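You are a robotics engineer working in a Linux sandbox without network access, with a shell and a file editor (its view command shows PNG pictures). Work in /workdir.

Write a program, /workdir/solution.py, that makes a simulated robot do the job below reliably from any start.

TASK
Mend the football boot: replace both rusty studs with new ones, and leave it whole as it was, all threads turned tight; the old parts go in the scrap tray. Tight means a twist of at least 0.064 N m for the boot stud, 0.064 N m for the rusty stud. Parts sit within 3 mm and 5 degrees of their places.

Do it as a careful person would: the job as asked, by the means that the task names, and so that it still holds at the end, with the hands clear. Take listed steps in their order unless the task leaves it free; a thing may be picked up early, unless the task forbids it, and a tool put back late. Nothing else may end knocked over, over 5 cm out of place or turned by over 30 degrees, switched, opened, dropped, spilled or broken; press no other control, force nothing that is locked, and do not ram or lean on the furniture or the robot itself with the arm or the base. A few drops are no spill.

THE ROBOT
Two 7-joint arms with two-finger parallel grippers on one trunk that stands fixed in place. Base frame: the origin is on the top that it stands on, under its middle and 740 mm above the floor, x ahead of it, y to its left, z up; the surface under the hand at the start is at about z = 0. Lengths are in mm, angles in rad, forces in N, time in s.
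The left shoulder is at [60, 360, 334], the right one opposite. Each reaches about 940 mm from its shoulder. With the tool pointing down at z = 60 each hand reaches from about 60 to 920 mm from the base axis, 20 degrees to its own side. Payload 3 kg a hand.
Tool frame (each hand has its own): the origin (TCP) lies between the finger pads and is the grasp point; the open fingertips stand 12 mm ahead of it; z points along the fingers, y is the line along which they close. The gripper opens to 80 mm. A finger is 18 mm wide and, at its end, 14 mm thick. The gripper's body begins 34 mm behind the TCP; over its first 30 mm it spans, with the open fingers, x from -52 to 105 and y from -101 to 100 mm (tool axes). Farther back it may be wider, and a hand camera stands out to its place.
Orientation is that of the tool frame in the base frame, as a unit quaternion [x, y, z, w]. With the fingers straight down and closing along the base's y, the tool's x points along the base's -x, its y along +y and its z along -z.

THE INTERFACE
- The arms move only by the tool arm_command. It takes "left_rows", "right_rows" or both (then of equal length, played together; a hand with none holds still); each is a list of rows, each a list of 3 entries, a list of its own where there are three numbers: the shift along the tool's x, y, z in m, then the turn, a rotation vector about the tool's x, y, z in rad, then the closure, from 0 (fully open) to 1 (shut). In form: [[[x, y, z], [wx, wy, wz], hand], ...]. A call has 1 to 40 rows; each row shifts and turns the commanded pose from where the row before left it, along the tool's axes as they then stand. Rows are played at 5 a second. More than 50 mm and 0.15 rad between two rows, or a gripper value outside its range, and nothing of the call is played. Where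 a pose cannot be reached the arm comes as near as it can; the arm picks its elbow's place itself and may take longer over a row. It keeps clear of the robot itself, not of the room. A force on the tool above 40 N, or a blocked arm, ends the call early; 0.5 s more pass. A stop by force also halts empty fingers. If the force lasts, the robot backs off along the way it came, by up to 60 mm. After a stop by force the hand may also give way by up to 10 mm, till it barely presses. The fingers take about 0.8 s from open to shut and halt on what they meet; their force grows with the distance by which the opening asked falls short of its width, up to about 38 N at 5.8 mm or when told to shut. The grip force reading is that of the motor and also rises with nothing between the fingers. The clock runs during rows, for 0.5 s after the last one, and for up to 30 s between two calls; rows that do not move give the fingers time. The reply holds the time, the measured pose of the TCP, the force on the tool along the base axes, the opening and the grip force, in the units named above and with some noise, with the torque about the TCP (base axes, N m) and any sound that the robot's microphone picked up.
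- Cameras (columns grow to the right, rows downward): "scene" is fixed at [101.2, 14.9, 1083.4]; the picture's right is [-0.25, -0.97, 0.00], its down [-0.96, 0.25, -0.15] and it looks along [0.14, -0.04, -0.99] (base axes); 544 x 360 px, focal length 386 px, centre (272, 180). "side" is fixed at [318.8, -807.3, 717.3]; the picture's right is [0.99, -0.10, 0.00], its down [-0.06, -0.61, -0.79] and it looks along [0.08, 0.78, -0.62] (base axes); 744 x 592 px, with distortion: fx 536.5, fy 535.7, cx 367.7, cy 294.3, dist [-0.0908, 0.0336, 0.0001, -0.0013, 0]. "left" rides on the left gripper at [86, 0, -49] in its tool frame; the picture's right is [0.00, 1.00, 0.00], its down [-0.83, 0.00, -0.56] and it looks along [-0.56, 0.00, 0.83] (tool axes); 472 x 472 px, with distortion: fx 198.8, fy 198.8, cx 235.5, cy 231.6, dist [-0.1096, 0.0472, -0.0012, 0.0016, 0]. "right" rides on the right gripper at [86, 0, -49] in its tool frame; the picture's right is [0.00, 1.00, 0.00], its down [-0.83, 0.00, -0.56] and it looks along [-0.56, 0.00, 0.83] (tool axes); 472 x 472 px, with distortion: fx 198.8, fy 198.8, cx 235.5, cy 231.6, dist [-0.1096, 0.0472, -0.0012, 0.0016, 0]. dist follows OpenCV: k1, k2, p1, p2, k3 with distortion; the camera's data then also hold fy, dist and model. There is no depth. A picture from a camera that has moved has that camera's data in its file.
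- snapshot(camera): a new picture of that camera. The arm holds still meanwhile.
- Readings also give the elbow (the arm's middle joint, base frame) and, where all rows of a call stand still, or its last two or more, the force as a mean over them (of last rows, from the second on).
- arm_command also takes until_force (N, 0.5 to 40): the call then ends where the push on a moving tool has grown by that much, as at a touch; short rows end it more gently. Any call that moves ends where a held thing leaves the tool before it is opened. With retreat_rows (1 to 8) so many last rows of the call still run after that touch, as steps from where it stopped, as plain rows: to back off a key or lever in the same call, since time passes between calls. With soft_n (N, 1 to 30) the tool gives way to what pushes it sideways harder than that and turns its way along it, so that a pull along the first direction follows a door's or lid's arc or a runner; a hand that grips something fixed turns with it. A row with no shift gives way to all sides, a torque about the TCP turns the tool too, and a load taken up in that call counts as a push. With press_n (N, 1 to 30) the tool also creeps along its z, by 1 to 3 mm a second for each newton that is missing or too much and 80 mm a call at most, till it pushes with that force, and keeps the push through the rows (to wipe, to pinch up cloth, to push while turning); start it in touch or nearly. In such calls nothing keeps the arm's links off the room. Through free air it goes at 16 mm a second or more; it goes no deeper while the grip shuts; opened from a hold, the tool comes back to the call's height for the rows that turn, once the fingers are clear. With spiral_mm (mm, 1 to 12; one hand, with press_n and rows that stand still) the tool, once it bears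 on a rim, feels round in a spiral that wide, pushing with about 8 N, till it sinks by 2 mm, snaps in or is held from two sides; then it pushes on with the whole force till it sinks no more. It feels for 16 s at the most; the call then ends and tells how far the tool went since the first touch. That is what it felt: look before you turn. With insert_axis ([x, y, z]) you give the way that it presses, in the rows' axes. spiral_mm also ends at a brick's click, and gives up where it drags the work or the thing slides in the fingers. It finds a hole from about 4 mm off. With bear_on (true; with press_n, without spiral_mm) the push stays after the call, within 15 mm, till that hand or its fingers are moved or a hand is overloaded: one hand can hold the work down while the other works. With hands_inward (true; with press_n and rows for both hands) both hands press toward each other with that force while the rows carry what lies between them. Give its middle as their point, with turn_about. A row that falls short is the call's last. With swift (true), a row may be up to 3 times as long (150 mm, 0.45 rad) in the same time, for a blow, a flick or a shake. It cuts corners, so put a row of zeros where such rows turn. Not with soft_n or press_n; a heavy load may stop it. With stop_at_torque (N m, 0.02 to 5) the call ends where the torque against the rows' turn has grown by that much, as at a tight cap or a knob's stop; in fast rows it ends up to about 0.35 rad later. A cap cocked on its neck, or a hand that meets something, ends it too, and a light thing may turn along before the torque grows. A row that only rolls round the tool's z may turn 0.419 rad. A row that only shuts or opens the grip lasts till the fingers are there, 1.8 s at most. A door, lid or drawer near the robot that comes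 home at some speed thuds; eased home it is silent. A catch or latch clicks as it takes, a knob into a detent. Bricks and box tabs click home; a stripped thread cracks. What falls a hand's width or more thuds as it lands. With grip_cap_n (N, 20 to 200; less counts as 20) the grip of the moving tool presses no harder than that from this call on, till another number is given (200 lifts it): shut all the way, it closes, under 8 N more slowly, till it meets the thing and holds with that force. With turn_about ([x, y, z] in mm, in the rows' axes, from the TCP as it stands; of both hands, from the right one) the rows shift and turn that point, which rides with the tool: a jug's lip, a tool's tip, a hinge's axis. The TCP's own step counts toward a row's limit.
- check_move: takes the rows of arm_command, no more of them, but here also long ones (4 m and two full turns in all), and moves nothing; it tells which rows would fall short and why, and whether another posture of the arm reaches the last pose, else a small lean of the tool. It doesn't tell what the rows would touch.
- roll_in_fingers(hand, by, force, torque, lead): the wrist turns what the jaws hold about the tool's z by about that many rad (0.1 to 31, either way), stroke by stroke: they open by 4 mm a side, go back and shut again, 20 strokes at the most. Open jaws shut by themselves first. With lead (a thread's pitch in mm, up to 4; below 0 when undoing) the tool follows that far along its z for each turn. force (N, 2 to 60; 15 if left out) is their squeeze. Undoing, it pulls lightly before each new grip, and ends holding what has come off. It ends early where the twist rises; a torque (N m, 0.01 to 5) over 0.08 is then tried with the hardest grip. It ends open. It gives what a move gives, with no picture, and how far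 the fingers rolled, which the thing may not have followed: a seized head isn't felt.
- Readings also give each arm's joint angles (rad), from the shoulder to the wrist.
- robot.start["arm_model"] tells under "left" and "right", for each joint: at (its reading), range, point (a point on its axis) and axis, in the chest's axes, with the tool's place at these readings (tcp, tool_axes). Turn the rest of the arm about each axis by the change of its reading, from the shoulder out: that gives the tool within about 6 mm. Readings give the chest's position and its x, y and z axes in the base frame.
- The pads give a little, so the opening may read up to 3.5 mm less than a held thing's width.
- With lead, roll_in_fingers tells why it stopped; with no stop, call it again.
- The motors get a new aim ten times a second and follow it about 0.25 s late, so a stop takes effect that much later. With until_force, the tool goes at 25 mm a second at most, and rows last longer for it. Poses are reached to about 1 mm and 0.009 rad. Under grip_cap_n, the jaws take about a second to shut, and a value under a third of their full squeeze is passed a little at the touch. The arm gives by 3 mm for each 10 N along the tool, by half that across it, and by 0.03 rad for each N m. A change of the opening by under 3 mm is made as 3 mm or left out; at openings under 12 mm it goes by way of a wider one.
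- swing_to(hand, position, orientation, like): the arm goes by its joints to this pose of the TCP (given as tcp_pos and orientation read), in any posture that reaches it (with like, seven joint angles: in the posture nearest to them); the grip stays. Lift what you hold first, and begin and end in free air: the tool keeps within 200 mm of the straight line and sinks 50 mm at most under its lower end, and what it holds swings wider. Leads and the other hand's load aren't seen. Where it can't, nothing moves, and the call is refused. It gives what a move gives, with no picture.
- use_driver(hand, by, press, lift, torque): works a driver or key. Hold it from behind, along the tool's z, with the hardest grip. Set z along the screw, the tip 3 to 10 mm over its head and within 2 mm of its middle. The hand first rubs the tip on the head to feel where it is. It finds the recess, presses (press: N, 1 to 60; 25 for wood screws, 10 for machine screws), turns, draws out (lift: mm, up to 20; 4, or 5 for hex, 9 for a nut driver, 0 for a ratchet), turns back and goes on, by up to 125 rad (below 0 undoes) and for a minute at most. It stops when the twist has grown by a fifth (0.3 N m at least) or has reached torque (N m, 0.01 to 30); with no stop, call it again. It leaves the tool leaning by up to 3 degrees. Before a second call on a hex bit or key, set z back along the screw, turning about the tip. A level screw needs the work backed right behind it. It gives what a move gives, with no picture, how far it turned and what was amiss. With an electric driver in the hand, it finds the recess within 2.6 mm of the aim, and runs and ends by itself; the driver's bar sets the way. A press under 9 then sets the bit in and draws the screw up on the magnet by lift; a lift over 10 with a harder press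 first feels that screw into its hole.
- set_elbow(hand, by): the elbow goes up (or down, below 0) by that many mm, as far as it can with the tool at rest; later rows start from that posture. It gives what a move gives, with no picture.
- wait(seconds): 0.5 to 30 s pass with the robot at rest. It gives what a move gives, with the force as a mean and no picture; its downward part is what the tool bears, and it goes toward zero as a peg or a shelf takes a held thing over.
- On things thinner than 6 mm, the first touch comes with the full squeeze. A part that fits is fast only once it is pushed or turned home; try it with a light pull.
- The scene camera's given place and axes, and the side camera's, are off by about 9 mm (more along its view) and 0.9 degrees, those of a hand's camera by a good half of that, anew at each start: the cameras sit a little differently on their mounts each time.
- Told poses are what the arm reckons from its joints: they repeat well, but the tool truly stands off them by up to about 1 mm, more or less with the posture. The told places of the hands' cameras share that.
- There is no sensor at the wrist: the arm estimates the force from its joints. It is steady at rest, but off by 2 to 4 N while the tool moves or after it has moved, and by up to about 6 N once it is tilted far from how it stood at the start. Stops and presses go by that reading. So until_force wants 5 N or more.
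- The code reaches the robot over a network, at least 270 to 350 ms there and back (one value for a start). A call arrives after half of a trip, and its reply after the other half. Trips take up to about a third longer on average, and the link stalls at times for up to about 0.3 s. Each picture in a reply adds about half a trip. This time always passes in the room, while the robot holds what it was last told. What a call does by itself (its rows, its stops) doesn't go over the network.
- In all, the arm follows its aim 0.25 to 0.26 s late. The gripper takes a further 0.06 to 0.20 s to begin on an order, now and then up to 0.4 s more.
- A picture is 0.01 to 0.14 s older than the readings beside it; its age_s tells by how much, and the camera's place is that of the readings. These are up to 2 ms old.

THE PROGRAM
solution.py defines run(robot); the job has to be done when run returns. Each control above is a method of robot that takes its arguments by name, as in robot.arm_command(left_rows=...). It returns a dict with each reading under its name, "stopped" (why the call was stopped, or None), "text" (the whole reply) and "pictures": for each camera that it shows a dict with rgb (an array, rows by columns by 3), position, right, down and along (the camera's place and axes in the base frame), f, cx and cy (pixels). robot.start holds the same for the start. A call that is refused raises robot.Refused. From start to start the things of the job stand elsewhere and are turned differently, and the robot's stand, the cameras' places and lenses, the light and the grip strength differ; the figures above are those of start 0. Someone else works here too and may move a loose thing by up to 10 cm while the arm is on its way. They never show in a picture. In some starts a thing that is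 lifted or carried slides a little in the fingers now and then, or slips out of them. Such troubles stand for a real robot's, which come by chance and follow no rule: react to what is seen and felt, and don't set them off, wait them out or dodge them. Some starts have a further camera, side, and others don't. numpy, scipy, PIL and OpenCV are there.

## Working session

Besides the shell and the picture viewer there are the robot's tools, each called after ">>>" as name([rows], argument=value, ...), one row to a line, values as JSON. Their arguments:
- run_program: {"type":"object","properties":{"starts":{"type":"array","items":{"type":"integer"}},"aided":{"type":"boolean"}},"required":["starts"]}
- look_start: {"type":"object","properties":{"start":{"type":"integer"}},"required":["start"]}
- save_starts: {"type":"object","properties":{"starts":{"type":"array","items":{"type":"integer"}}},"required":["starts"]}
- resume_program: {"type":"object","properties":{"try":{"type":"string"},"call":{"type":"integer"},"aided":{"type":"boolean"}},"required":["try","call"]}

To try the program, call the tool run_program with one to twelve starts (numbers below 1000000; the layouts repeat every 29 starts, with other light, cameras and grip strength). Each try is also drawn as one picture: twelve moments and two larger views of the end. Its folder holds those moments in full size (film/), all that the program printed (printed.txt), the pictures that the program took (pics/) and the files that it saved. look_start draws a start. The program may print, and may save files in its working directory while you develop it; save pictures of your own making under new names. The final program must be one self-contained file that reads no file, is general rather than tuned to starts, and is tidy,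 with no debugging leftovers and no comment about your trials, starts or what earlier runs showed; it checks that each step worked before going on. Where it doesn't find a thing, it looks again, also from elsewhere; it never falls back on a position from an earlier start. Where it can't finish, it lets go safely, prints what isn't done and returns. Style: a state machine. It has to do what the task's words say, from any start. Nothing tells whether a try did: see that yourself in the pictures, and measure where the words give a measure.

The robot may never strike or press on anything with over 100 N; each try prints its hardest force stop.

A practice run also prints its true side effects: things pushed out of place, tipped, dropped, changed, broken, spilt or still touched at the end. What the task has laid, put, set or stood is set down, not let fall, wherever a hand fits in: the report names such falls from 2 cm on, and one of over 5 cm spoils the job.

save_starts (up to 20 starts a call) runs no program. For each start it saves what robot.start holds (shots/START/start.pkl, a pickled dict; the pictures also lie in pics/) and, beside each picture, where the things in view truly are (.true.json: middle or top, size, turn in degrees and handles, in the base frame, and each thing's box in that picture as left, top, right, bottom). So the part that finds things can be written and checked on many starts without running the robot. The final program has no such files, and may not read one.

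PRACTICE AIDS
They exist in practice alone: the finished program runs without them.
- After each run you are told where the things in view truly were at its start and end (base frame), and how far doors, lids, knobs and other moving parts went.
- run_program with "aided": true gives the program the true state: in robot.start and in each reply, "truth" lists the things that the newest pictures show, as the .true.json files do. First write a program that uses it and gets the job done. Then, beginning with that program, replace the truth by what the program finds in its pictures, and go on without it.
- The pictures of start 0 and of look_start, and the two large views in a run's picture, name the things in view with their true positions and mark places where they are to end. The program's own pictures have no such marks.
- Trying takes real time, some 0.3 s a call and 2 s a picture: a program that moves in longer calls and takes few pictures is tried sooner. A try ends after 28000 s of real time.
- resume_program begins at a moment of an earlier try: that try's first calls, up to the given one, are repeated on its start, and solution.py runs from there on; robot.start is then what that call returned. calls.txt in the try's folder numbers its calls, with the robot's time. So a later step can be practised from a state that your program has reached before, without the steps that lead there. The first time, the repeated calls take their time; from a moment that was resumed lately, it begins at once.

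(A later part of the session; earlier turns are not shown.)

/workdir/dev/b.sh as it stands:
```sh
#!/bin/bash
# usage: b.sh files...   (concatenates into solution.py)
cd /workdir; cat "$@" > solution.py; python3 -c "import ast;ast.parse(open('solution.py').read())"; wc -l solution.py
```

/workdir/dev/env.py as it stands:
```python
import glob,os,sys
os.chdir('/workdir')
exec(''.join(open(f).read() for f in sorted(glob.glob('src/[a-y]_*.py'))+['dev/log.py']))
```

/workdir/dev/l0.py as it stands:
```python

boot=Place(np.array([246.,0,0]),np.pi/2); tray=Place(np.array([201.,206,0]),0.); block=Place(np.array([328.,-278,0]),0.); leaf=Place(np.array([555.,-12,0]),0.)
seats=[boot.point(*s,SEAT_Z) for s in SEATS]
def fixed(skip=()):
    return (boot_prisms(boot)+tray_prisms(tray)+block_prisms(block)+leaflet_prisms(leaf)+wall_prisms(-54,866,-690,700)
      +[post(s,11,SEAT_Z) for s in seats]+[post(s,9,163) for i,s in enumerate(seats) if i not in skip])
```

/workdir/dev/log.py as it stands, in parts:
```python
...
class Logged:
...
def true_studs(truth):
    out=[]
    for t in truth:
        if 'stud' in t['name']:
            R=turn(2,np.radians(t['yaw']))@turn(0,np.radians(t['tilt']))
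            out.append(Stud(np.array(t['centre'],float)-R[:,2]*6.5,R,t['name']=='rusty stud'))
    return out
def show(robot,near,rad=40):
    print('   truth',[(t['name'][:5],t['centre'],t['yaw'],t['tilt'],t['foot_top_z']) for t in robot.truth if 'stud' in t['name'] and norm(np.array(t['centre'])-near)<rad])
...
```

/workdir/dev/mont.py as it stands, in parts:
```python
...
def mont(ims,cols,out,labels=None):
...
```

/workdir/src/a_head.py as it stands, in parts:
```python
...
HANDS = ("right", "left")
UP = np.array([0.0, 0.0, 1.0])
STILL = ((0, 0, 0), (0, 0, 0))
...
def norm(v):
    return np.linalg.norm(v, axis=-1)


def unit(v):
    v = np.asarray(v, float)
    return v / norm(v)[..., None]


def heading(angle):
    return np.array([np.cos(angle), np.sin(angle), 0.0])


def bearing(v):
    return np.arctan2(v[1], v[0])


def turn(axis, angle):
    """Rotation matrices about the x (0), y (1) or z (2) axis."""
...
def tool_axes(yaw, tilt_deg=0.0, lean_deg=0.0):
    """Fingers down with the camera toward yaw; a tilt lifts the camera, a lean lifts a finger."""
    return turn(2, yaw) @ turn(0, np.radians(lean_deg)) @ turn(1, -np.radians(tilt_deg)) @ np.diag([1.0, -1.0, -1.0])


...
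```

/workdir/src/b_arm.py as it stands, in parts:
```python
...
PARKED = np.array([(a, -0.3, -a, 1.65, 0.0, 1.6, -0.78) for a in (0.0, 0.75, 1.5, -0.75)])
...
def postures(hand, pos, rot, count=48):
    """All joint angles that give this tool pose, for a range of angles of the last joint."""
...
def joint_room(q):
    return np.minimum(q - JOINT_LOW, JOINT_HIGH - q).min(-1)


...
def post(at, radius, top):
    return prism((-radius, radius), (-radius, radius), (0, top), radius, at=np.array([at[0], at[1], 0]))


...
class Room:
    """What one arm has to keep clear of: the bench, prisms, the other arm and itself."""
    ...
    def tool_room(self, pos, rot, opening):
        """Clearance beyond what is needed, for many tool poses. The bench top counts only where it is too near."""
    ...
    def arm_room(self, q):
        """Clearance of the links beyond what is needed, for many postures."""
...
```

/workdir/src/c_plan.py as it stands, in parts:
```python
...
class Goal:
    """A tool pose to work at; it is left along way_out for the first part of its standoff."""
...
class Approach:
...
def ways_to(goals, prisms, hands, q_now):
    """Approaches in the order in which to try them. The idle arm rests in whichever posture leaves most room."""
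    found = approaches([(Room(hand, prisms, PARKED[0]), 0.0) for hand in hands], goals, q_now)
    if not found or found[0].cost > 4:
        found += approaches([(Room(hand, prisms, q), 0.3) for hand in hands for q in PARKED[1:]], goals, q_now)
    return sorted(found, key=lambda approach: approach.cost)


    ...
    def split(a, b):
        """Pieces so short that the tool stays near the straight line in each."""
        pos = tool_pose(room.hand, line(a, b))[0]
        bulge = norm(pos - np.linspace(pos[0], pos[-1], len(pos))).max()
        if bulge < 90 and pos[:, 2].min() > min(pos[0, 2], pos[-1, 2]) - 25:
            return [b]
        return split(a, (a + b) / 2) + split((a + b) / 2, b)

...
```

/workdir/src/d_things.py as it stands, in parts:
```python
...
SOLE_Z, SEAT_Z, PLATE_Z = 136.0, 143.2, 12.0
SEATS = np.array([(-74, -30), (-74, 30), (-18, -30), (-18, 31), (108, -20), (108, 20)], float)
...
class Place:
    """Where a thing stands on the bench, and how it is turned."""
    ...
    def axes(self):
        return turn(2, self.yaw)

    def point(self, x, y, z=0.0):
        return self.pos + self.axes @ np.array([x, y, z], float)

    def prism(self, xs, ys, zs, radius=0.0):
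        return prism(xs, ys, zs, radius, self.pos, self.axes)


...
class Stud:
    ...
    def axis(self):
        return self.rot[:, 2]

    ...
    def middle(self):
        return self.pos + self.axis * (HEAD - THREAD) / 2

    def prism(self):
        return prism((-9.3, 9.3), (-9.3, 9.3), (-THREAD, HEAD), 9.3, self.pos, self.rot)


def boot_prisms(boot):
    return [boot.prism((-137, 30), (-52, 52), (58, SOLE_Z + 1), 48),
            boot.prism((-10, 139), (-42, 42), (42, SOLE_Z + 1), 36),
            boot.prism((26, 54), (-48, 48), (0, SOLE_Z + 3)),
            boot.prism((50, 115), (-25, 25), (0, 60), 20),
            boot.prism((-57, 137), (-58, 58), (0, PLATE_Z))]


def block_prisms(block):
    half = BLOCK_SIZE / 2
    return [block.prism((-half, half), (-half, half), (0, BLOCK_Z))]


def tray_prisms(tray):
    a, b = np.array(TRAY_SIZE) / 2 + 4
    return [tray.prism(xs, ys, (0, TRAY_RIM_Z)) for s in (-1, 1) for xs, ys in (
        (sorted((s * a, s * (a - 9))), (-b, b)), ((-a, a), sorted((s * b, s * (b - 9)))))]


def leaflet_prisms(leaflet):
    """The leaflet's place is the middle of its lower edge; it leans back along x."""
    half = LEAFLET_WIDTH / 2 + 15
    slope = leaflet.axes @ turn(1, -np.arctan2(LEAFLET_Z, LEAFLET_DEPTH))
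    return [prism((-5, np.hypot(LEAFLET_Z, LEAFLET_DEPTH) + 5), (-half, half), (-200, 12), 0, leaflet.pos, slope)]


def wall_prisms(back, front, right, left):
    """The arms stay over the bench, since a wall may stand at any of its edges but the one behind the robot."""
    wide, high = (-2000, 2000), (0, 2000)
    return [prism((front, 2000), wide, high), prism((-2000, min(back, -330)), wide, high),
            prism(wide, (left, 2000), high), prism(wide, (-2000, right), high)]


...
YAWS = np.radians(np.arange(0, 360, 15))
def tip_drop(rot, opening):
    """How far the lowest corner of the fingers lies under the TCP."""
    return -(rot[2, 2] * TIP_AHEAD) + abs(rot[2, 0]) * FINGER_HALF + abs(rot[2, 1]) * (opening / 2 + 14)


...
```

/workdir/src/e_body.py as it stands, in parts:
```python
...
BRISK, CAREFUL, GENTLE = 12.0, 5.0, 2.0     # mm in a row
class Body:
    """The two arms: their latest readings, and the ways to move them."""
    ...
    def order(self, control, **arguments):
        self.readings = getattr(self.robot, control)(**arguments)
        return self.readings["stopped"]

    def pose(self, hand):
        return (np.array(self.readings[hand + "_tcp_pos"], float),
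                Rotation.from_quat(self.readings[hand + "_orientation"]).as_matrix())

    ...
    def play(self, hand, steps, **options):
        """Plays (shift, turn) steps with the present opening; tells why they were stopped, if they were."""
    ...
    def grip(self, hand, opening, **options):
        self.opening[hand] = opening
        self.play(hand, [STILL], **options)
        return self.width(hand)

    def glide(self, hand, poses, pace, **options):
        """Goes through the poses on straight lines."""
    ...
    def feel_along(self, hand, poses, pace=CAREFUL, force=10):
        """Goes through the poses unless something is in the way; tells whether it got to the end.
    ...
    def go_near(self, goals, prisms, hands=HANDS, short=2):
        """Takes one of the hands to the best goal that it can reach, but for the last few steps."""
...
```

```bash
cd /workdir; cat >> dev/log.py <<'E'
def held(robot,b,h):
    p,R=b.pose(h)
    for s in true_studs(robot.truth):
        if norm(s.pos-p)<28: print('   in tool: base',(s.pos-p)@R,'axis',s.axis@R,'x',s.rot[:,0]@R,'world',s.pos,s.axis)
E
cat > dev/e11.py <<'E'
def run(robot):
    robot=Logged(robot); b=Body(robot); h='left'; b.opening[h]=0
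    p,R=b.pose(h)
    b.glide(h,[(p-8*UP,R)],1.0,until_force=6); robot.snapshot(camera=h); held(robot,b,h)
    b.play(h,[STILL]*3,press_n=6,spiral_mm=5,insert_axis=(-UP@R).tolist()); robot.snapshot(camera=h); held(robot,b,h)
    b.order('wait',seconds=0.5)
    b.grip(h,27); robot.snapshot(camera=h); held(robot,b,h)
    p,R=b.pose(h); b.feel_along(h,[(p+45*UP,R)]); robot.snapshot(camera=h); show(robot,seats[0],30)
E
dev/b.sh src/[a-e]_*.py dev/log.py dev/l0.py dev/e11.py; tail -1 runs/014_start0/calls.txt
```

```text
752 solution.py
48 274.2 s snapshot
```

>>> resume_program(try="014_start0", call=48, aided=true)

```text
start 0: the program ran to its end; ended at 289 s after 9 calls; force stops 0; side effects: none; picture: runs/015_start0/film.png
truly, at the start (base frame, mm): boot stud middle [266.0, 108.0, 150.0], turned -90.0 degrees; boot stud middle [307.0, -391.0, 8.0], turned -118.0 degrees; boot stud middle [276.0, -18.0, 150.0], turned -90.0 degrees; boot stud middle [215.0, -18.0, 150.0], turned -90.0 degrees; boot stud middle [339.0, -352.0, 8.0], turned -144.0 degrees; boot stud middle [216.0, -74.0, 150.0], turned -90.0 degrees; rusty stud middle [226.0, 108.0, 150.0], turned -90.0 degrees; rusty stud middle [276.0, -74.0, 150.0], turned -90.0 degrees; scrap top [201.0, 206.0, 4.0], turned -167.0 degrees; leaflet middle [651.0, -12.0, 133.0], turned -90.0 degrees
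truly, at the end (base frame, mm): boot stud middle [266.0, 108.0, 150.0], turned -90.0 degrees; boot stud middle [276.0, -74.0, 154.0], turned -138.0 degrees; boot stud middle [276.0, -18.0, 150.0], turned -90.0 degrees; boot stud middle [215.0, -18.0, 150.0], turned -90.0 degrees; boot stud middle [339.0, -352.0, 8.0], turned -144.0 degrees; boot stud middle [216.0, -74.0, 150.0], turned -90.0 degrees; rusty stud middle [226.0, 108.0, 150.0], turned -90.0 degrees; scrap tray middle [201.0, 206.0, 14.0], turned -167.0 degrees; leaflet middle [651.0, -12.0, 133.0], turned -90.0 degrees
[1] t277 arm_c l 9 {'until_force': 6} -> [277.6, -82.5, 161.6] w 14.8 F [0.6, 1.1, 2.8]  stopped in row 9 (left hand): the force on the tool changed by as much as was asked; the commanded pose now lies on the row's line, as far along as the tool got
[2] snap left
   in tool: base [-4.66 -0.27 16.21] axis [ 0.89 -0.03 -0.46] x [-0.27 -0.85 -0.46] world [274.25 -71.23 149.51] [-0.04  0.04  1.  ]
[3] t283 arm_c l 3 {'press_n': 6, 'spiral_mm': 5, 'insert_axis': [-0.8678943378715964, 0.0034582005756333967, 0.49673681073502257]} -> [278.5, -83.9, 160.5] w 14.8 F [1.6, 1.9, 1.1]  the left tool went since the first touch: [0.8, -1.5, -1.1] stopped in row 3 (left hand): it sank and bears again, or is held from two sides; the commanded pose is now the measured one
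[4] snap left
   in tool: base [-6.25  0.02 15.3 ] axis [ 0.87 -0.   -0.49] x [-0.23 -0.89 -0.39] world [276.  -74.  147.5] [0. 0. 1.]
[5] t284 wait r  {'seconds': 0.5} -> [528.7, -360.3, 638.0] w 30.0 F [2.8, -0.2, 4.0] 
[6] t286 arm_c l 1  -> [278.5, -84.0, 160.5] w 26.6 F [1.3, 1.5, 0.8] 
[7] snap left
   in tool: base [-6.24  0.04 15.37] axis [ 0.87 -0.   -0.49] x [-0.23 -0.88 -0.41] world [276.  -74.  147.5] [0. 0. 1.]
[8] t289 arm_c l 10 {'until_force': 10} -> [277.9, -84.1, 204.9] w 26.6 F [1.4, -0.3, -1.5] 
[9] snap left
   truth [('boot ', [276.0, -74.0, 154.0], -138.0, 0, [142.0, 167.0])]
```

```bash
cd /workdir; cat > dev/e12.py <<'E'
def run(robot):
    global tray
    robot=Logged(robot); b=Body(robot); tray=Place(np.array([201.,206,0]),np.radians(-167))
    h,a=b.go_near([Goal(seats[0]+17*UP,tool_axes(y),opening=26.) for y in YAWS],fixed([0])); print('cost',a.cost,a.q,len(a.path))
    robot.snapshot(camera=h)
    b.feel_along(h,a.path[-2:],GENTLE)
    for n in range(5):
        st=b.order('roll_in_fingers',hand=h,by=25,force=15,lead=0.8,torque=0.1); print(robot.last[h+'_torque'], {k:v for k,v in robot.last.items() if not k.startswith(('left','right','chest','text','truth'))})
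        robot.snapshot(camera=h); show(robot,seats[0],30)
        if st: break
E
dev/b.sh src/[a-e]_*.py dev/log.py dev/l0.py dev/e12.py; tail -1 runs/015_start0/calls.txt
```

```text
754 solution.py
57 289.1 s snapshot
```

>>> resume_program(try="015_start0", call=57, aided=true)

```text
start 0: the program ran to its end; ended at 452 s after 10 calls; force stops 0; side effects: none; picture: runs/016_start0/film.png
truly, at the start (base frame, mm): boot stud middle [266.0, 108.0, 150.0], turned -90.0 degrees; boot stud middle [307.0, -391.0, 8.0], turned -118.0 degrees; boot stud middle [276.0, -18.0, 150.0], turned -90.0 degrees; boot stud middle [215.0, -18.0, 150.0], turned -90.0 degrees; boot stud middle [339.0, -352.0, 8.0], turned -144.0 degrees; boot stud middle [216.0, -74.0, 150.0], turned -90.0 degrees; rusty stud middle [226.0, 108.0, 150.0], turned -90.0 degrees; rusty stud middle [276.0, -74.0, 150.0], turned -90.0 degrees; scrap top [201.0, 206.0, 4.0], turned -167.0 degrees; leaflet middle [651.0, -12.0, 133.0], turned -90.0 degrees
truly, at the end (base frame, mm): boot stud middle [266.0, 108.0, 150.0], turned -90.0 degrees; boot stud middle [276.0, -74.0, 150.0], turned -140.0 degrees; boot stud middle [215.0, -18.0, 150.0], turned -90.0 degrees; boot stud middle [339.0, -352.0, 8.0], turned -144.0 degrees; boot stud middle [216.0, -74.0, 150.0], turned -90.0 degrees; scrap tray middle [201.0, 206.0, 14.0], turned -167.0 degrees; leaflet middle [651.0, -12.0, 133.0], turned -90.0 degrees
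[1] t292 swing l   -> [276.0, -73.7, 208.2] w 26.6 F [0.2, -1.2, -0.1] dq 0.06
[2] t294 arm_c l 6 {'until_force': 10} -> [275.8, -73.9, 184.1] w 26.6 F [1.4, -1.9, 3.1] 
cost 1.6403328785943088 [ 1.12 -0.   -0.01  2.43 -0.    0.72 -0.72] 5
[3] snap left
[4] t298 arm_c l 13 {'until_force': 10} -> [275.7, -74.4, 160.2] w 26.6 F [-0.2, -2.3, 0.6] 
[5] t363 roll_ l  {'by': 25, 'force': 15, 'lead': 0.8, 'torque': 0.1} -> [276.4, -75.0, 158.7] w 28.5 F [1.2, -0.1, 1.2]  fingers rolled: 18.326 strokes: 7
[-0.13, 0.17, 0.17] {'stopped': None, 'time': 362.9, 'fingers rolled': 18.326, 'strokes': 7, 'pictures': {}}
[6] snap left
   truth [('boot ', [276.0, -74.0, 152.0], -108.0, 0, [140.0, 165.0])]
[7] t426 roll_ l  {'by': 25, 'force': 15, 'lead': 0.8, 'torque': 0.1} -> [276.4, -74.3, 156.4] w 28.5 F [-0.7, -1.5, 0.3]  fingers rolled: 16.406 strokes: 6
[0.05, -0.11, 0.02] {'stopped': None, 'time': 426.3, 'fingers rolled': 16.406, 'strokes': 6, 'pictures': {}}
[8] snap left
   truth [('boot ', [276.0, -74.0, 150.0], 32.0, 0, [138.0, 163.0])]
[9] t452 roll_ l  {'by': 25, 'force': 15, 'lead': 0.8, 'torque': 0.1} -> [276.4, -74.6, 155.8] w 28.1 F [0.0, -1.4, 0.2]  fingers rolled: 2.374 strokes: 3 stopped: the twist at the wrist rose to the torque asked for
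[0.04, 0.09, -0.01] {'stopped': 'the twist at the wrist rose to the torque asked for', 'time': 451.6, 'fingers rolled': 2.374, 'strokes': 3, 'pictures': {}}
[10] snap left
   truth [('boot ', [276.0, -74.0, 150.0], -140.0, 0, [137.0, 162.0])]
```

```bash
cd /workdir; cat > dev/e13.py <<'E'
def run(robot):
    robot=Logged(robot); b=Body(robot); h='left'
    for tq in (0.05,0.07,0.1,0.1,0.13,0.16,0.2,0.25,0.3,0.4,0.6):
        st=b.order('roll_in_fingers',hand=h,by=1.5,force=15,lead=0.8,torque=tq); print(robot.last[h+'_torque'])
        robot.snapshot(camera=h); show(robot,seats[0],30)
        if 'crack' in robot.last['text']: break
E
dev/b.sh src/[a-e]_*.py dev/log.py dev/l0.py dev/e13.py; tail -1 runs/016_start0/calls.txt
```

```text
750 solution.py
67 451.9 s snapshot
```

>>> resume_program(try="016_start0", call=67, aided=true)

```text
start 0: the program ran to its end; ended at 610 s after 22 calls; force stops 0; side effects: none; picture: runs/017_start0/film.png
truly, at the start (base frame, mm): boot stud middle [266.0, 108.0, 150.0], turned -90.0 degrees; boot stud middle [307.0, -391.0, 8.0], turned -118.0 degrees; boot stud middle [276.0, -18.0, 150.0], turned -90.0 degrees; boot stud middle [215.0, -18.0, 150.0], turned -90.0 degrees; boot stud middle [339.0, -352.0, 8.0], turned -144.0 degrees; boot stud middle [216.0, -74.0, 150.0], turned -90.0 degrees; rusty stud middle [226.0, 108.0, 150.0], turned -90.0 degrees; rusty stud middle [276.0, -74.0, 150.0], turned -90.0 degrees; scrap top [201.0, 206.0, 4.0], turned -167.0 degrees; leaflet middle [651.0, -12.0, 133.0], turned -90.0 degrees
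truly, at the end (base frame, mm): boot stud middle [266.0, 108.0, 150.0], turned -90.0 degrees; boot stud middle [276.0, -74.0, 150.0], turned -140.0 degrees; boot stud middle [276.0, -18.0, 150.0], turned -90.0 degrees; boot stud middle [215.0, -18.0, 150.0], turned -90.0 degrees; boot stud middle [339.0, -352.0, 8.0], turned -144.0 degrees; boot stud middle [216.0, -74.0, 150.0], turned -90.0 degrees; rusty stud middle [225.0, 211.0, 17.0], turned -120.0 degrees; scrap top [201.0, 206.0, 4.0], turned -167.0 degrees; scrap tray middle [201.0, 206.0, 14.0], turned -167.0 degrees; leaflet middle [651.0, -12.0, 133.0], turned -90.0 degrees
he twist at the wrist rose to the torque asked for
[0.0, 0.01, 0.0]
[6] snap left
   truth [('boot ', [276.0, -74.0, 150.0], -140.0, 0, [137.0, 162.0])]
[7] t499 roll_ l  {'by': 1.5, 'force': 15, 'lead': 0.8, 'torque': 0.1} -> [276.7, -74.5, 155.8] w 28.1 F [1.6, -1.0, -0.1]  fingers rolled: 0.0 strokes: 2 stopped: the twist at the wrist rose to the torque asked for
[-0.05, 0.28, -0.08]
[8] snap left
   truth [('boot ', [276.0, -74.0, 150.0], -140.0, 0, [137.0, 162.0])]
[9] t512 roll_ l  {'by': 1.5, 'force': 15, 'lead': 0.8, 'torque': 0.13} -> [276.5, -74.4, 155.8] w 28.5 F [1.0, -0.2, 1.6]  fingers rolled: 0.035 strokes: 2 stopped: the twist at the wrist rose to the torque asked for
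[-0.07, 0.07, 0.07]
[10] snap left
   truth [('boot ', [276.0, -74.0, 150.0], -139.0, 0, [137.0, 162.0])]
[11] t526 roll_ l  {'by': 1.5, 'force': 15, 'lead': 0.8, 'torque': 0.16} -> [276.6, -74.3, 156.2] w 28.9 F [1.1, -1.2, -0.7]  fingers rolled: 0.559 strokes: 2 stopped: the twist at the wrist rose to the torque asked for
[0.01, 0.06, -0.05]
[12] snap left
   truth [('boot ', [276.0, -74.0, 150.0], -140.0, 0, [137.0, 162.0])]
[13] t539 roll_ l  {'by': 1.5, 'force': 15, 'lead': 0.8, 'torque': 0.2} -> [276.8, -74.5, 156.1] w 26.3 F [0.2, 0.6, -1.0]  fingers rolled: 0.035 strokes: 2 stopped: the twist at the wrist rose to the torque asked for
[-0.3, 0.09, 0.16]
[14] snap left
   truth [('boot ', [276.0, -74.0, 150.0], -140.0, 0, [137.0, 162.0])]
[15] t557 roll_ l  {'by': 1.5, 'force': 15, 'lead': 0.8, 'torque': 0.25} -> [276.0, -73.6, 156.5] w 26.3 F [0.4, 0.1, 0.1]  fingers rolled: 1.501 strokes: 2
[-0.11, 0.11, 0.0]
[16] snap left
   truth [('boot ', [276.0, -74.0, 150.0], -140.0, 0, [137.0, 162.0])]
[17] t573 roll_ l  {'by': 1.5, 'force': 15, 'lead': 0.8, 'torque': 0.3} -> [276.5, -73.1, 156.8] w 25.5 F [0.7, 0.1, 0.8]  fingers rolled: 1.501 strokes: 2
[-0.2, 0.17, -0.04]
[18] snap left
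   truth [('boot ', [276.0, -74.0, 150.0], -140.0, 0, [137.0, 162.0])]
[19] t594 roll_ l  {'by': 1.5, 'force': 15, 'lead': 0.8, 'torque': 0.4} -> [277.1, -74.4, 156.8] w 28.9 F [-0.3, 0.4, 0.7]  fingers rolled: 1.501 strokes: 2
[-0.21, -0.03, -0.01]
[20] snap left
   truth [('boot ', [276.0, -74.0, 150.0], -140.0, 0, [137.0, 162.0])]
[21] t610 roll_ l  {'by': 1.5, 'force': 15, 'lead': 0.8, 'torque': 0.6} -> [276.3, -74.5, 157.1] w 26.3 F [1.8, 0.7, -0.5]  fingers rolled: 1.501 strokes: 2
[-0.28, 0.32, -0.1]
[22] snap left
   truth [('boot ', [276.0, -74.0, 150.0], -140.0, 0, [137.0, 162.0])]
```

```bash
cd /workdir; cat > dev/truth.py <<'E'
import json
def truth(i):
    T={}
    for f in glob.glob(f'shots/{i}/pics/*.true.json'):
        for t in json.load(open(f))['things']: T[(t['name'],tuple(t.get('centre',t.get('top'))))]=t
    T=list(T.values())
    r=np.array([t['centre'] for t in T if t['name']=='rusty stud'])
    fl=[t for t in T if t['name']=='rusty stud'][0]['yaw']>0
    heel=r[np.argmin(r[:,1])] if fl else r[np.argmax(r[:,1])]
    yaw=-np.pi/2 if fl else np.pi/2
    boot=Place(np.array([heel[0],heel[1],0])-turn(2,yaw)@[108,20,0],yaw)
    t=[t for t in T if t['name']=='scrap'][0]; tray=Place(np.array(t['top'])*[1,1,0],np.radians(t['yaw']))
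    lf=[t for t in T if t['name']=='leaflet']; leaf=None
    if lf:
        y=np.radians(lf[0]['yaw']+90); leaf=Place(np.array(lf[0]['centre'])*[1,1,0]-heading(y)*96,y)
    studs=[s for s in true_studs(T) if s.pos[2]<100]
    c=boot.pos
    walls=(c[0]-620,c[0]+300,c[1]-700,c[1]+690) if fl else (c[0]-300,c[0]+620,c[1]-690,c[1]+700)
    return boot,tray,leaf,studs,r,walls
E
cat > tmp/feas.py <<'E'
exec(open('/workdir/dev/env.py').read()); exec(open('dev/truth.py').read())
Q={h:PARKED[0] for h in HANDS}
def best(goals,prisms,hands=HANDS):
    a=ways_to(goals,prisms,hands,Q)
    return '%s%.1f%s'%(a[0].room.hand[0],a[0].cost,'' if (a[0].room.other_q==PARKED[0]).all() else '*') if a else '---'
for i in map(int,sys.argv[1:]):
    boot,tray,leaf,studs,rusty,walls=truth(i)
    base=boot_prisms(boot)+tray_prisms(tray)+(leaflet_prisms(leaf) if leaf else [])+wall_prisms(*walls)
    seats=[boot.point(*s,SEAT_Z) for s in SEATS]; out=[]; t0=time.time()
    for k in (0,5):
        pr=base+[post(s,11,SEAT_Z) for s in seats]+[post(s,9,163) for j,s in enumerate(seats) if j!=k]
        for t in (78,88):
            out.append(f'| {k} {t}:'+' '.join(best([Goal(seats[k]+14*UP-heading(y)*0,tool_axes(y,t),opening=25) for y in YAWS],pr,[h]) for h in HANDS))
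    print(i,' '.join(out),'%.0fs'%(time.time()-t0),flush=True)
E
export OMP_NUM_THREADS=1; (python3 tmp/feas.py $(seq 0 14) > tmp/f1.txt &  python3 tmp/feas.py $(seq 15 28) > tmp/f2.txt; wait); cat tmp/f1.txt tmp/f2.txt
```

```text
0 | 0 78:r1.8 l1.8 | 0 88:r1.7 l1.8 | 5 78:r3.0* --- | 5 88:r4.6* --- 1s
1 | 0 78:r2.4 l2.1 | 0 88:--- --- | 5 78:r3.5* --- | 5 88:--- --- 1s
2 | 0 78:r1.9 l1.7 | 0 88:r3.3 l3.2 | 5 78:--- --- | 5 88:--- --- 1s
3 | 0 78:r1.8 l1.8 | 0 88:r2.2 l2.4 | 5 78:r2.3 l5.1 | 5 88:r2.2 l4.3 1s
4 | 0 78:r2.2 l2.0 | 0 88:--- --- | 5 78:--- --- | 5 88:--- --- 0s
5 | 0 78:r1.9 l1.8 | 0 88:r3.2 l3.1 | 5 78:r3.0* --- | 5 88:r4.6* --- 1s
6 | 0 78:r1.9 l1.8 | 0 88:r3.3 l3.2 | 5 78:r2.6 --- | 5 88:r4.2 l4.0 1s
7 | 0 78:r1.8 l1.8 | 0 88:r1.7 l1.8 | 5 78:r3.0* --- | 5 88:r4.6* --- 1s
8 | 0 78:r1.8 l1.8 | 0 88:r1.7 l1.8 | 5 78:r2.3 l5.1 | 5 88:r2.2 l4.3 1s
9 | 0 78:r1.8 l1.8 | 0 88:r1.9 l1.9 | 5 78:r3.0* --- | 5 88:r4.6* --- 1s
10 | 0 78:r1.8 l1.8 | 0 88:r1.9 l1.9 | 5 78:r3.0* --- | 5 88:r4.6* --- 1s
11 | 0 78:r1.8 l1.8 | 0 88:r1.7 l1.8 | 5 78:r3.0* --- | 5 88:r4.6* --- 1s
12 | 0 78:r2.1 l2.6 | 0 88:--- --- | 5 78:r2.3 l5.1 | 5 88:r2.2 l4.3 1s
13 | 0 78:r1.8 l1.8 | 0 88:r1.8 l1.8 | 5 78:r3.0* --- | 5 88:r4.6* --- 1s
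14 | 0 78:r1.8 l1.8 | 0 88:r2.0 l2.0 | 5 78:r3.0 --- | 5 88:r3.7* --- 1s
15 | 0 78:r1.9 l1.8 | 0 88:r4.4 l4.3 | 5 78:--- --- | 5 88:--- --- 1s
16 | 0 78:r3.7 l3.9 | 0 88:r5.2 --- | 5 78:r1.9 l1.8 | 5 88:r2.0 l2.0 1s
17 | 0 78:r1.8 l1.8 | 0 88:r1.8 l1.7 | 5 78:r3.9 --- | 5 88:r3.4 --- 1s
18 | 0 78:r1.8 l1.8 | 0 88:r1.8 l1.8 | 5 78:r3.0* --- | 5 88:r4.6* --- 1s
19 | 0 78:r2.1 l2.0 | 0 88:--- --- | 5 78:r3.0* --- | 5 88:r4.6* --- 1s
20 | 0 78:r2.2 l5.8 | 0 88:--- --- | 5 78:r2.3 l5.1 | 5 88:r2.2 l4.3 1s
21 | 0 78:r1.7 l1.9 | 0 88:r1.7 l1.9 | 5 78:r2.2 l2.3 | 5 88:r2.6 l3.2 1s
22 | 0 78:r1.8 l1.8 | 0 88:r1.7 l1.8 | 5 78:r3.0* --- | 5 88:r4.6* --- 1s
23 | 0 78:r1.9 l1.8 | 0 88:r4.5 l4.4 | 5 78:--- --- | 5 88:--- --- 1s
24 | 0 78:r1.8 l1.8 | 0 88:r1.7 l1.8 | 5 78:r3.0 --- | 5 88:r3.7* --- 1s
25 | 0 78:r2.5 l2.1 | 0 88:r5.1 l5.9 | 5 78:r3.0 --- | 5 88:r4.5* --- 1s
26 | 0 78:r1.8 l1.8 | 0 88:r1.8 l1.8 | 5 78:r2.8 --- | 5 88:r4.2* --- 1s
27 | 0 78:r1.8 l1.8 | 0 88:r2.9 l2.9 | 5 78:--- --- | 5 88:--- --- 1s
28 | 0 78:r1.8 l1.8 | 0 88:r1.8 l1.8 | 5 78:r3.0* --- | 5 88:r4.6* --- 1s
```

```bash
cd /workdir; cat > dev/e14.py <<'E'
def run(robot):
    robot=Logged(robot); b=Body(robot)
    boot=Place(np.array([254.,0,0]),-np.pi/2); tray=Place(np.array([349.,-210,0]),0.)
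    pr=boot_prisms(boot)+tray_prisms(tray)+[post(boot.point(*s),10,163) for s in SEATS]
    def column(bx,by,ang,zs,depth):
        d=boot.axes@heading(np.radians(ang)); rot=tool_axes(bearing(d),80); out=[]
        for k,z in enumerate(zs):
            edge=boot.point(bx,by,z); p=edge-rot@[9,0,12.]
            if k==0:
                if b.way_back['left'] or b.way_back['right']: pass
                try: column.h,a=b.go_near([Goal(p,rot,opening=0.,way_out=unit(-d+UP))],pr,short=0)
                except Trouble: print('no way',bx,by,ang); return
                p_top=p
            h=column.h
            b.glide(h,[(p,rot)],CAREFUL)
            for n in range(3):
                st=b.glide(h,[(p+d*depth,rot)],3.0,until_force=8)
                if not st or norm(robot.last[h+'_force'])>4.5: break
            q,R=b.pose(h); e=(q+R@[9,0,12.]-boot.pos)@boot.axes
            out.append((e.round(1).tolist(),bool(st),round(norm(robot.last[h+'_force']))))
            b.glide(h,[(p,rot)],CAREFUL)
        b.glide(h,[(p_top,rot)],CAREFUL)
        print('PROBE',bx,ang,out)
    robot.quiet=True
    import builtins
    global print
    print=lambda *a: builtins.print(*a) if not str(a[0]).startswith('[') else None
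    for h in HANDS: b.grip(h,0)
    for bx in (-130,-110,-75,-35,5): column(bx,68,-90,(128,108,94,80,66),44)
    for bx in (85,120): column(bx,62,-90,(128,100,75),44)
    column(-150,0,0,(128,108,94,80),44)
    column(-135,50,-45,(128,100,85),44)
E
dev/b.sh src/[a-e]_*.py dev/log.py dev/e14.py
```

```text
770 solution.py
```

>>> run_program(starts=[16], aided=true)

```text
start 16: the program ran to its end; ended at 439 s after 201 calls; force stops 0; side effects: none; picture: runs/018_start16/film.png
truly, at the start (base frame, mm): boot stud middle [234.0, -108.0, 150.0], turned 90.0 degrees; boot stud middle [215.0, 144.0, 8.0], turned -112.0 degrees; boot stud middle [224.0, 18.0, 150.0], turned 90.0 degrees; boot stud middle [285.0, 18.0, 150.0], turned 90.0 degrees; boot stud middle [282.0, 166.0, 8.0], turned -86.0 degrees; boot stud middle [284.0, 74.0, 150.0], turned 90.0 degrees; rusty stud middle [274.0, -108.0, 150.0], turned 90.0 degrees; rusty stud middle [224.0, 74.0, 150.0], turned 90.0 degrees; scrap top [349.0, -210.0, 4.0], turned 15.0 degrees; scrap tray middle [349.0, -210.0, 14.0], turned 15.0 degrees
truly, at the end (base frame, mm): boot stud middle [234.0, -108.0, 150.0], turned 90.0 degrees; boot stud middle [215.0, 144.0, 8.0], turned -112.0 degrees; boot stud middle [224.0, 18.0, 150.0], turned 90.0 degrees; boot stud middle [285.0, 18.0, 150.0], turned 90.0 degrees; boot stud middle [282.0, 166.0, 8.0], turned -86.0 degrees; boot stud middle [284.0, 74.0, 150.0], turned 90.0 degrees; rusty stud middle [274.0, -108.0, 150.0], turned 90.0 degrees; rusty stud middle [224.0, 74.0, 150.0], turned 90.0 degrees; scrap top [349.0, -210.0, 4.0], turned 15.0 degrees; scrap tray middle [349.0, -210.0, 14.0], turned 15.0 degrees
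PROBE -130 -90 [([-130.2, 41.9, 128.3], True, 2), ([-130.0, 37.9, 107.7], True, 4), ([-130.5, 27.3, 94.0], False, 8), ([-130.1, 23.8, 79.5], False, 4), ([-128.8, 25.0, 66.4], False, 2)]
PROBE -110 -90 [([-110.5, 48.1, 128.3], True, 2), ([-110.3, 44.8, 108.1], True, 1), ([-109.9, 38.3, 93.4], True, 3), ([-109.1, 23.9, 79.9], False, 2), ([-109.8, 23.0, 65.3], False, 2)]
PROBE -75 -90 [([-74.8, 50.6, 127.7], True, 2), ([-74.4, 47.2, 107.3], True, 1), ([-74.7, 43.4, 94.1], True, 1), ([-75.2, 26.5, 78.7], True, 3), ([-74.8, 23.7, 66.1], False, 2)]
PROBE -35 -90 [([-34.7, 49.8, 128.0], True, 3), ([-34.4, 46.9, 108.0], True, 1), ([-34.9, 44.1, 94.1], True, 1), ([-34.3, 38.3, 79.4], True, 3), ([-34.1, 24.8, 65.8], False, 3)]
PROBE 5 -90 [([4.8, 45.4, 128.2], True, 2), ([4.3, 41.8, 108.4], True, 4), ([5.9, 41.2, 95.0], True, 3), ([5.7, 38.4, 80.1], True, 1), ([5.9, 33.9, 66.0], True, 2)]
PROBE 85 -90 [([84.9, 40.4, 128.1], True, 3), ([84.8, 39.1, 99.8], True, 4), ([85.0, 37.5, 74.9], True, 2)]
PROBE 120 -90 [([119.2, 37.3, 128.0], True, 4), ([119.6, 35.9, 99.6], True, 2), ([119.1, 34.7, 75.4], True, 2)]
no way -150 0 0
PROBE -135 -45 [([-123.6, 38.8, 127.6], True, 1), ([-118.7, 34.2, 99.9], True, 1), ([-104.7, 20.9, 84.3], False, 5)]
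```

```bash
cd /workdir; python3 - <<'E'
s=open('src/d_things.py').read()
a=s.index('def boot_prisms'); b=s.index('def block_prisms')
s=s[:a]+'''def boot_prisms(boot):
    """Sole, toe cap, instep, heel, strap, and the stand's post and plate."""
    return [boot.prism((-138, 25), (-51, 51), (104, SOLE_Z + 1), 40),
            boot.prism((-125, 25), (-45, 45), (86, 105), 38),
            boot.prism((-80, 25), (-40, 40), (70, 87), 38),
            boot.prism((-30, 139), (-41, 41), (42, SOLE_Z + 1), 34),
            boot.prism((26, 54), (-48, 48), (0, SOLE_Z + 3)),
            boot.prism((50, 115), (-25, 25), (0, 60), 20),
            boot.prism((-56, 136), (-57, 57), (0, PLATE_Z))]


'''+s[b:]
open('src/d_things.py','w').write(s)
E
cat > tmp/hard.py <<'E'
exec(open('/workdir/dev/env.py').read()); exec(open('dev/truth.py').read())
Room.NEEDED.update(hand=3.0,robot=11.0,arm=12.0)
rng=np.random.default_rng(0)
for arg in sys.argv[1:]:
    i,k=map(int,arg.split(':'))
    boot,tray,leaf,studs,rusty,walls=truth(i); s=studs[k]; floor=12 if s.pos[2]>19 else 0
    pr=boot_prisms(boot)+tray_prisms(tray)+(leaflet_prisms(leaf) if leaf else [])+wall_prisms(*walls)+[post(boot.point(*x),10,163) for x in SEATS]
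    print(i,k,s.middle.round(),'rel',((s.middle-boot.pos)@boot.axes).round(),'head',np.degrees(bearing(s.axis)).round())
    for fam,(amax,xmax) in dict(centred=(0,4),aside=(26,6)).items():
      res=[]
      for h in HANDS:
        room=Room(h,pr,PARKED[0])
        N=6000; P=np.column_stack([rng.uniform(0,360,N),rng.uniform(-35,70,N),rng.uniform(-25,25,N),rng.uniform(-1,1,N)*amax,rng.uniform(-1,1,N)*xmax])
        op=32+2*amax*.92
        def ev(P):
            rot=np.array([tool_axes(np.radians(p[0]),p[1],p[2]) for p in P])
            pos=s.middle-6*rot[:,:,2]+P[:,3:4]*rot[:,:,1]+P[:,4:5]*rot[:,:,0]
            pos[:,2]=floor+1.2+np.array([tip_drop(r,op) for r in rot])
            hi=np.abs(rot[:,2,1])*(op+14)   # height of the upper finger
            return pos,rot,np.concatenate([room.tool_room(pos[j:j+500],rot[j:j+500],op) for j in range(0,len(P),500)])-np.maximum(hi-9,0)*3
        pos,rot,r=ev(P)
        for it in range(3):
            top=P[np.argsort(-r)[:300]]; P=np.vstack([top,np.repeat(top,5,0)+rng.normal(0,1,(1500,5))*[4,3,2,3,2]]); P[:,3]=P[:,3].clip(-amax,amax); P[:,4]=P[:,4].clip(-xmax,xmax); pos,rot,r=ev(P)
        bestv=(-99,)
        for j in np.argsort(-r)[::6][:200]:
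            if r[j]<bestv[0]: break
            q=postures(h,pos[j],rot[j]); q=q[joint_room(q)>0.06]
            if len(q):
                a=room.arm_room(q); v=min(r[j],a.max())
                if v>bestv[0]: bestv=(v,r[j],a.max(),P[j].round(),q[a.argmax()])
        print('  ',fam,h[0],'tool best %.1f'%r.max(),P[r.argmax()].round(),'| with arm',*[np.round(x,1) for x in bestv],flush=True)
E
export OMP_NUM_THREADS=1; (python3 tmp/hard.py 1:1 3:0 5:0 6:0 9:0 > tmp/f1.txt &  python3 tmp/hard.py 12:0 19:1 2:0 2:1 12:1 > tmp/f2.txt; wait); cat tmp/f1.txt tmp/f2.txt
```

```text
1 1 [117. -65.   8.] rel [-115.   79.    8.] head 114.0
   centred r tool best 23.9 [84. 55. -9.  0. -4.] | with arm 11.8 11.8 14.8 [93. 46.  0.  0. -2.] [-2.5 -0.3 -2.7  2.9  2.8  0.8 -0.2]
   centred l tool best 24.7 [86. 55. -8.  0. -3.] | with arm 13.4 14.4 13.4 [86. 42. -4.  0. -3.] [ 1.5  0.7  0.   2.  -0.2  1.2  0. ]
   aside r tool best 22.1 [88. 51. -4. -4. -6.] | with arm 13.7 13.7 20.6 [ 96.  44.   5. -19.  -6.] [-0.   0.6  0.9  2.9  2.8  0.6 -0.6]
   aside l tool best 20.8 [91. 52. -3. -6. -3.] | with arm 14.8 17.3 14.8 [ 88.  42.   1. -10.  -6.] [ 1.3  0.7  0.2  2.  -0.2  1.2  0. ]
3 0 [ 186. -232.    8.] rel [-132.   60.    8.] head -24.0
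   centred r tool best -0.0 [36. 54.  1.  0. -3.] | with arm -0.0 -0.0 1.3 [260. -36.  -6.   0.   4.] [-1.1  0.7  0.9  2.9  2.7  0.1  2. ]
   centred l tool best -0.0 [313.  56.   9.   0.   4.] | with arm -0.0 -0.0 13.9 [313.  56.   9.   0.   4.] [-0.6 -1.4  2.2  1.8  2.6 -0.1  2. ]
   aside r tool best 0.5 [260. -18.   6.   3.   6.] | with arm -0.1 -0.1 39.9 [156.  55.  -2. -15.  -2.] [-1.1  0.8  0.8  2.9 -0.4  0.7  0.7]
   aside l tool best 1.4 [ 79.  16.  -2. -24.  -3.] | with arm -0.1 -0.1 21.1 [152.  56.  -5. -11.  -3.] [-1.7 -1.3  2.6  0.9  1.   1.9  0.5]
5 0 [125. -35.   8.] rel [-35. 121.   8.] head -99.0
   centred r tool best 11.5 [193.   2.  -9.   0.  -0.] | with arm 11.5 11.5 24.0 [193.   2.  -9.   0.  -0.] [-2.  -0.4 -2.8  2.5  2.3 -0.1 -1.1]
   centred l tool best 10.7 [193.   2.  -9.   0.  -1.] | with arm 10.7 10.7 22.4 [193.   2.  -9.   0.  -1.] [-2.3 -0.4 -2.7  2.6 -0.5  0.4  2. ]
   aside r tool best 11.4 [187.  -3.  -4. -26.  -1.] | with arm 11.4 11.4 37.8 [187.  -3.  -4. -26.  -1.] [ 1.4  0.3 -0.1  3.   0.  -0.2  1.2]
   aside l tool best 12.9 [190.   3.  -0. -21.   3.] | with arm 12.9 12.9 24.6 [190.   3.  -0. -21.   3.] [-2.1 -0.7 -2.7  2.   2.6 -0.5 -1.1]
6 0 [247.  81.  20.] rel [ 81. -51.  20.] head -37.0
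   centred r tool best 2.2 [ 21. -40.   6.   0.   4.] | with arm 2.2 2.2 48.0 [ 21. -40.   6.   0.   4.] [ 1.3  0.7 -0.3  2.   0.7  1.2 -3. ]
   centred l tool best 2.5 [ 15. -41.   6.   0.   4.] | with arm 2.5 2.5 48.0 [ 15. -41.   6.   0.   4.] [ 1.4  0.5 -0.6  2.5  1.   1.1 -2.9]
   aside r tool best 4.8 [190.  59.  -3. -12.  -6.] | with arm 2.5 2.5 8.3 [199.  56.  -1. -23.  -6.] [ 1.   0.8 -0.1  1.8  0.5  1.4  0.2]
   aside l tool best 4.6 [195.  63.  -3.  -5.  -6.] | with arm 3.3 3.3 3.9 [195.  57.  -4.  -3.  -6.] [-0.3  0.8  0.8  2.5  0.2  0.9  0.7]
9 0 [159. -42.   8.] rel [-42.  87.   8.] head 79.0
   centred r tool best 8.0 [193. -21. -11.   0.   4.] | with arm 8.0 8.0 32.1 [193. -21. -11.   0.   4.] [ 2.1  0.4 -0.7  2.6 -2.8  0.1 -2.2]
   centred l tool best 7.7 [192. -19.  -8.   0.   4.] | with arm 4.9 4.9 22.6 [193. -21.   1.   0.  -4.] [-2.6 -0.6 -2.4  2.5 -1.4  0.7 -3.5]
   aside r tool best 11.2 [185. -21.  -3. -26.   5.] | with arm 11.2 11.2 33.2 [185. -21.  -3. -26.   5.] [ 2.2  0.5 -0.5  3.   0.5 -0.3  1.2]
   aside l tool best 9.8 [185. -20.  -5. -26.   5.] | with arm 6.6 6.6 23.4 [192. -19.   5.  -9.   3.] [ 1.   0.4  0.3  2.5 -1.3  0.5 -3.5]
12 0 [ 308. -210.    8.] rel [-110.  -62.    8.] head 129.0
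   centred r tool best 16.5 [93. 56. 11.  0. -2.] | with arm 16.5 16.5 48.0 [93. 56. 11.  0. -2.] [ 1.3  0.8 -1.   2.8  1.8  1.7  0.2]
   centred l tool best 16.0 [94. 56. 12.  0. -1.] | with arm 7.8 7.8 48.0 [294. -35. -11.   0.   4.] [ 1.3  1.1 -0.3  1.1  0.4  1.6 -3.4]
   aside r tool best 17.9 [300. -35.  -0. -26.   4.] | with arm 17.9 17.9 47.9 [300. -35.  -0. -26.   4.] [ 0.2  0.3  0.2  2.7  1.2  0.6 -2.9]
   aside l tool best 18.9 [90. 53.  4. 18. -6.] | with arm 14.8 14.8 48.0 [293. -35.   4. -26.   6.] [ 0.6  1.4  1.   1.  -0.9  1.8 -2.8]
19 1 [156. -35.   8.] rel [-35.  90.   8.] head 19.0
   centred r tool best 7.5 [195. -18.  -9.   0.   4.] | with arm 7.5 7.5 48.0 [195. -18.  -9.   0.   4.] [ 1.9  0.5 -0.4  3.   0.1 -0.5  1.2]
   centred l tool best 7.0 [196. -20. -11.   0.   1.] | with arm 3.7 3.7 45.7 [198. -12.   2.   0.   4.] [ 1.5  0.7  0.1  2.1  2.5 -0.5 -0.7]
   aside r tool best 9.2 [186. -21.  -5. -26.   2.] | with arm 9.2 9.2 31.1 [186. -21.  -5. -26.   2.] [ 2.2  0.5 -0.5  3.   0.4 -0.4  1.2]
   aside l tool best 7.6 [187. -24.   3. -26.  -5.] | with arm 7.6 7.6 27.8 [187. -24.   3. -26.  -5.] [ 0.3  0.8  1.   2.5 -1.7  1.  -3.5]
2 0 [149. 166.   8.] rel [-34.  97.   8.] head 93.0
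   centred r tool best 27.7 [187. -27.  -8.   0.   4.] | with arm 24.9 24.9 28.5 [171. -24. -11.   0.   3.] [ 1.3  0.6  0.1  2.2 -1.2  0.5 -3.5]
   centred l tool best 27.5 [187. -26.  -8.   0.   4.] | with arm 24.9 24.9 29.3 [196. -27.  -8.   0.   4.] [-0.1 -0.8  2.3  3.   1.3  0.4  1.1]
   aside r tool best 26.3 [193. -29.  -5.  -7.   4.] | with arm 23.1 23.1 26.3 [163. -21.  -4. -14.   6.] [-2.5 -0.8 -2.3  2.1 -1.3  0.9 -3.5]
   aside l tool best 28.5 [200. -33.  -4. -10.   6.] | with arm 27.8 28.5 27.8 [200. -33.  -4. -10.   6.] [ 1.7  0.2 -0.3  2.9 -1.3  0.5 -3.3]
2 1 [165. 123.   8.] rel [-77.  81.   8.] head -44.0
   centred r tool best 20.2 [194. -36.  11.   0.   4.] | with arm 13.9 13.9 15.1 [207. -31.  11.   0.  -2.] [ 0.1  1.6  1.3  2.4 -2.2  1.8  2. ]
   centred l tool best 20.8 [196. -34.  11.   0.   4.] | with arm 20.8 20.8 41.1 [196. -34.  11.   0.   4.] [ 2.5  0.7 -0.4  2.9  1.4 -0.3  1.1]
   aside r tool best 24.4 [204. -34.   4.  23.  -1.] | with arm 18.7 20.7 18.7 [204. -24.   0.  26.   6.] [-1.2 -0.6  2.6  2.3 -0.9  0.1  2. ]
   aside l tool best 26.2 [200. -35.   5.  22.   2.] | with arm 26.2 26.2 28.1 [200. -35.   5.  22.   2.] [-0.2 -0.8  2.4  3.   1.2  0.2  1.5]
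12 1 [ 164. -155.    8.] rel [-55.  82.   8.] head 165.0
   centred r tool best 19.8 [191. -34.   7.   0.   4.] | with arm 19.8 19.8 19.8 [191. -34.   7.   0.   4.] [-0.2 -0.9  2.6  2.9  2.   0.   0.1]
   centred l tool best 20.6 [192. -33.  11.   0.   4.] | with arm 18.8 18.8 26.2 [190. -32.  11.   0.   3.] [ 0.5  0.9  1.   2.2 -1.7  1.2 -3.4]
   aside r tool best 21.9 [189. -31.  -4.  14.   6.] | with arm 21.9 21.9 31.1 [189. -31.  -4.  14.   6.] [ 1.   0.2  0.3  3.  -2.1  0.6 -3. ]
   aside l tool best 25.4 [193. -37.   5.   7.   5.] | with arm 22.1 22.1 24.8 [202. -34.   2.   2.   6.] [-0.3 -1.6  1.9  2.   1.2  1.1  1.3]
```

```bash
cd /workdir; cat > tmp/t.py <<'E'
import cv2,sys,pickle,numpy as np
sys.path.insert(0,'dev'); from mont import mont
def crop(f,box,s):
    im=cv2.imread(f); return cv2.resize(im[box[1]:box[3],box[0]:box[2]],None,fx=s,fy=s,interpolation=cv2.INTER_CUBIC)
fs=sorted(__import__('glob').glob('runs/014_start0/pics/*left.png')); print(fs)
ims=[crop('runs/013_start0/pics/039_right.png',(135,130,305,360),3.6)]+[crop(f,(145,150,315,380),3.6) for f in fs[-6:]]+[crop('runs/005_start0/pics/017_right.png',(60,200,230,430),3.6)]
mont(ims[:3]+ims[4:7],3,'tmp/m.png')
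E
python3 tmp/t.py
```

```text
['runs/014_start0/pics/047_left.png', 'runs/014_start0/pics/050_left.png', 'runs/014_start0/pics/052_left.png', 'runs/014_start0/pics/054_left.png', 'runs/014_start0/pics/058_left.png', 'runs/014_start0/pics/061_left.png']
```

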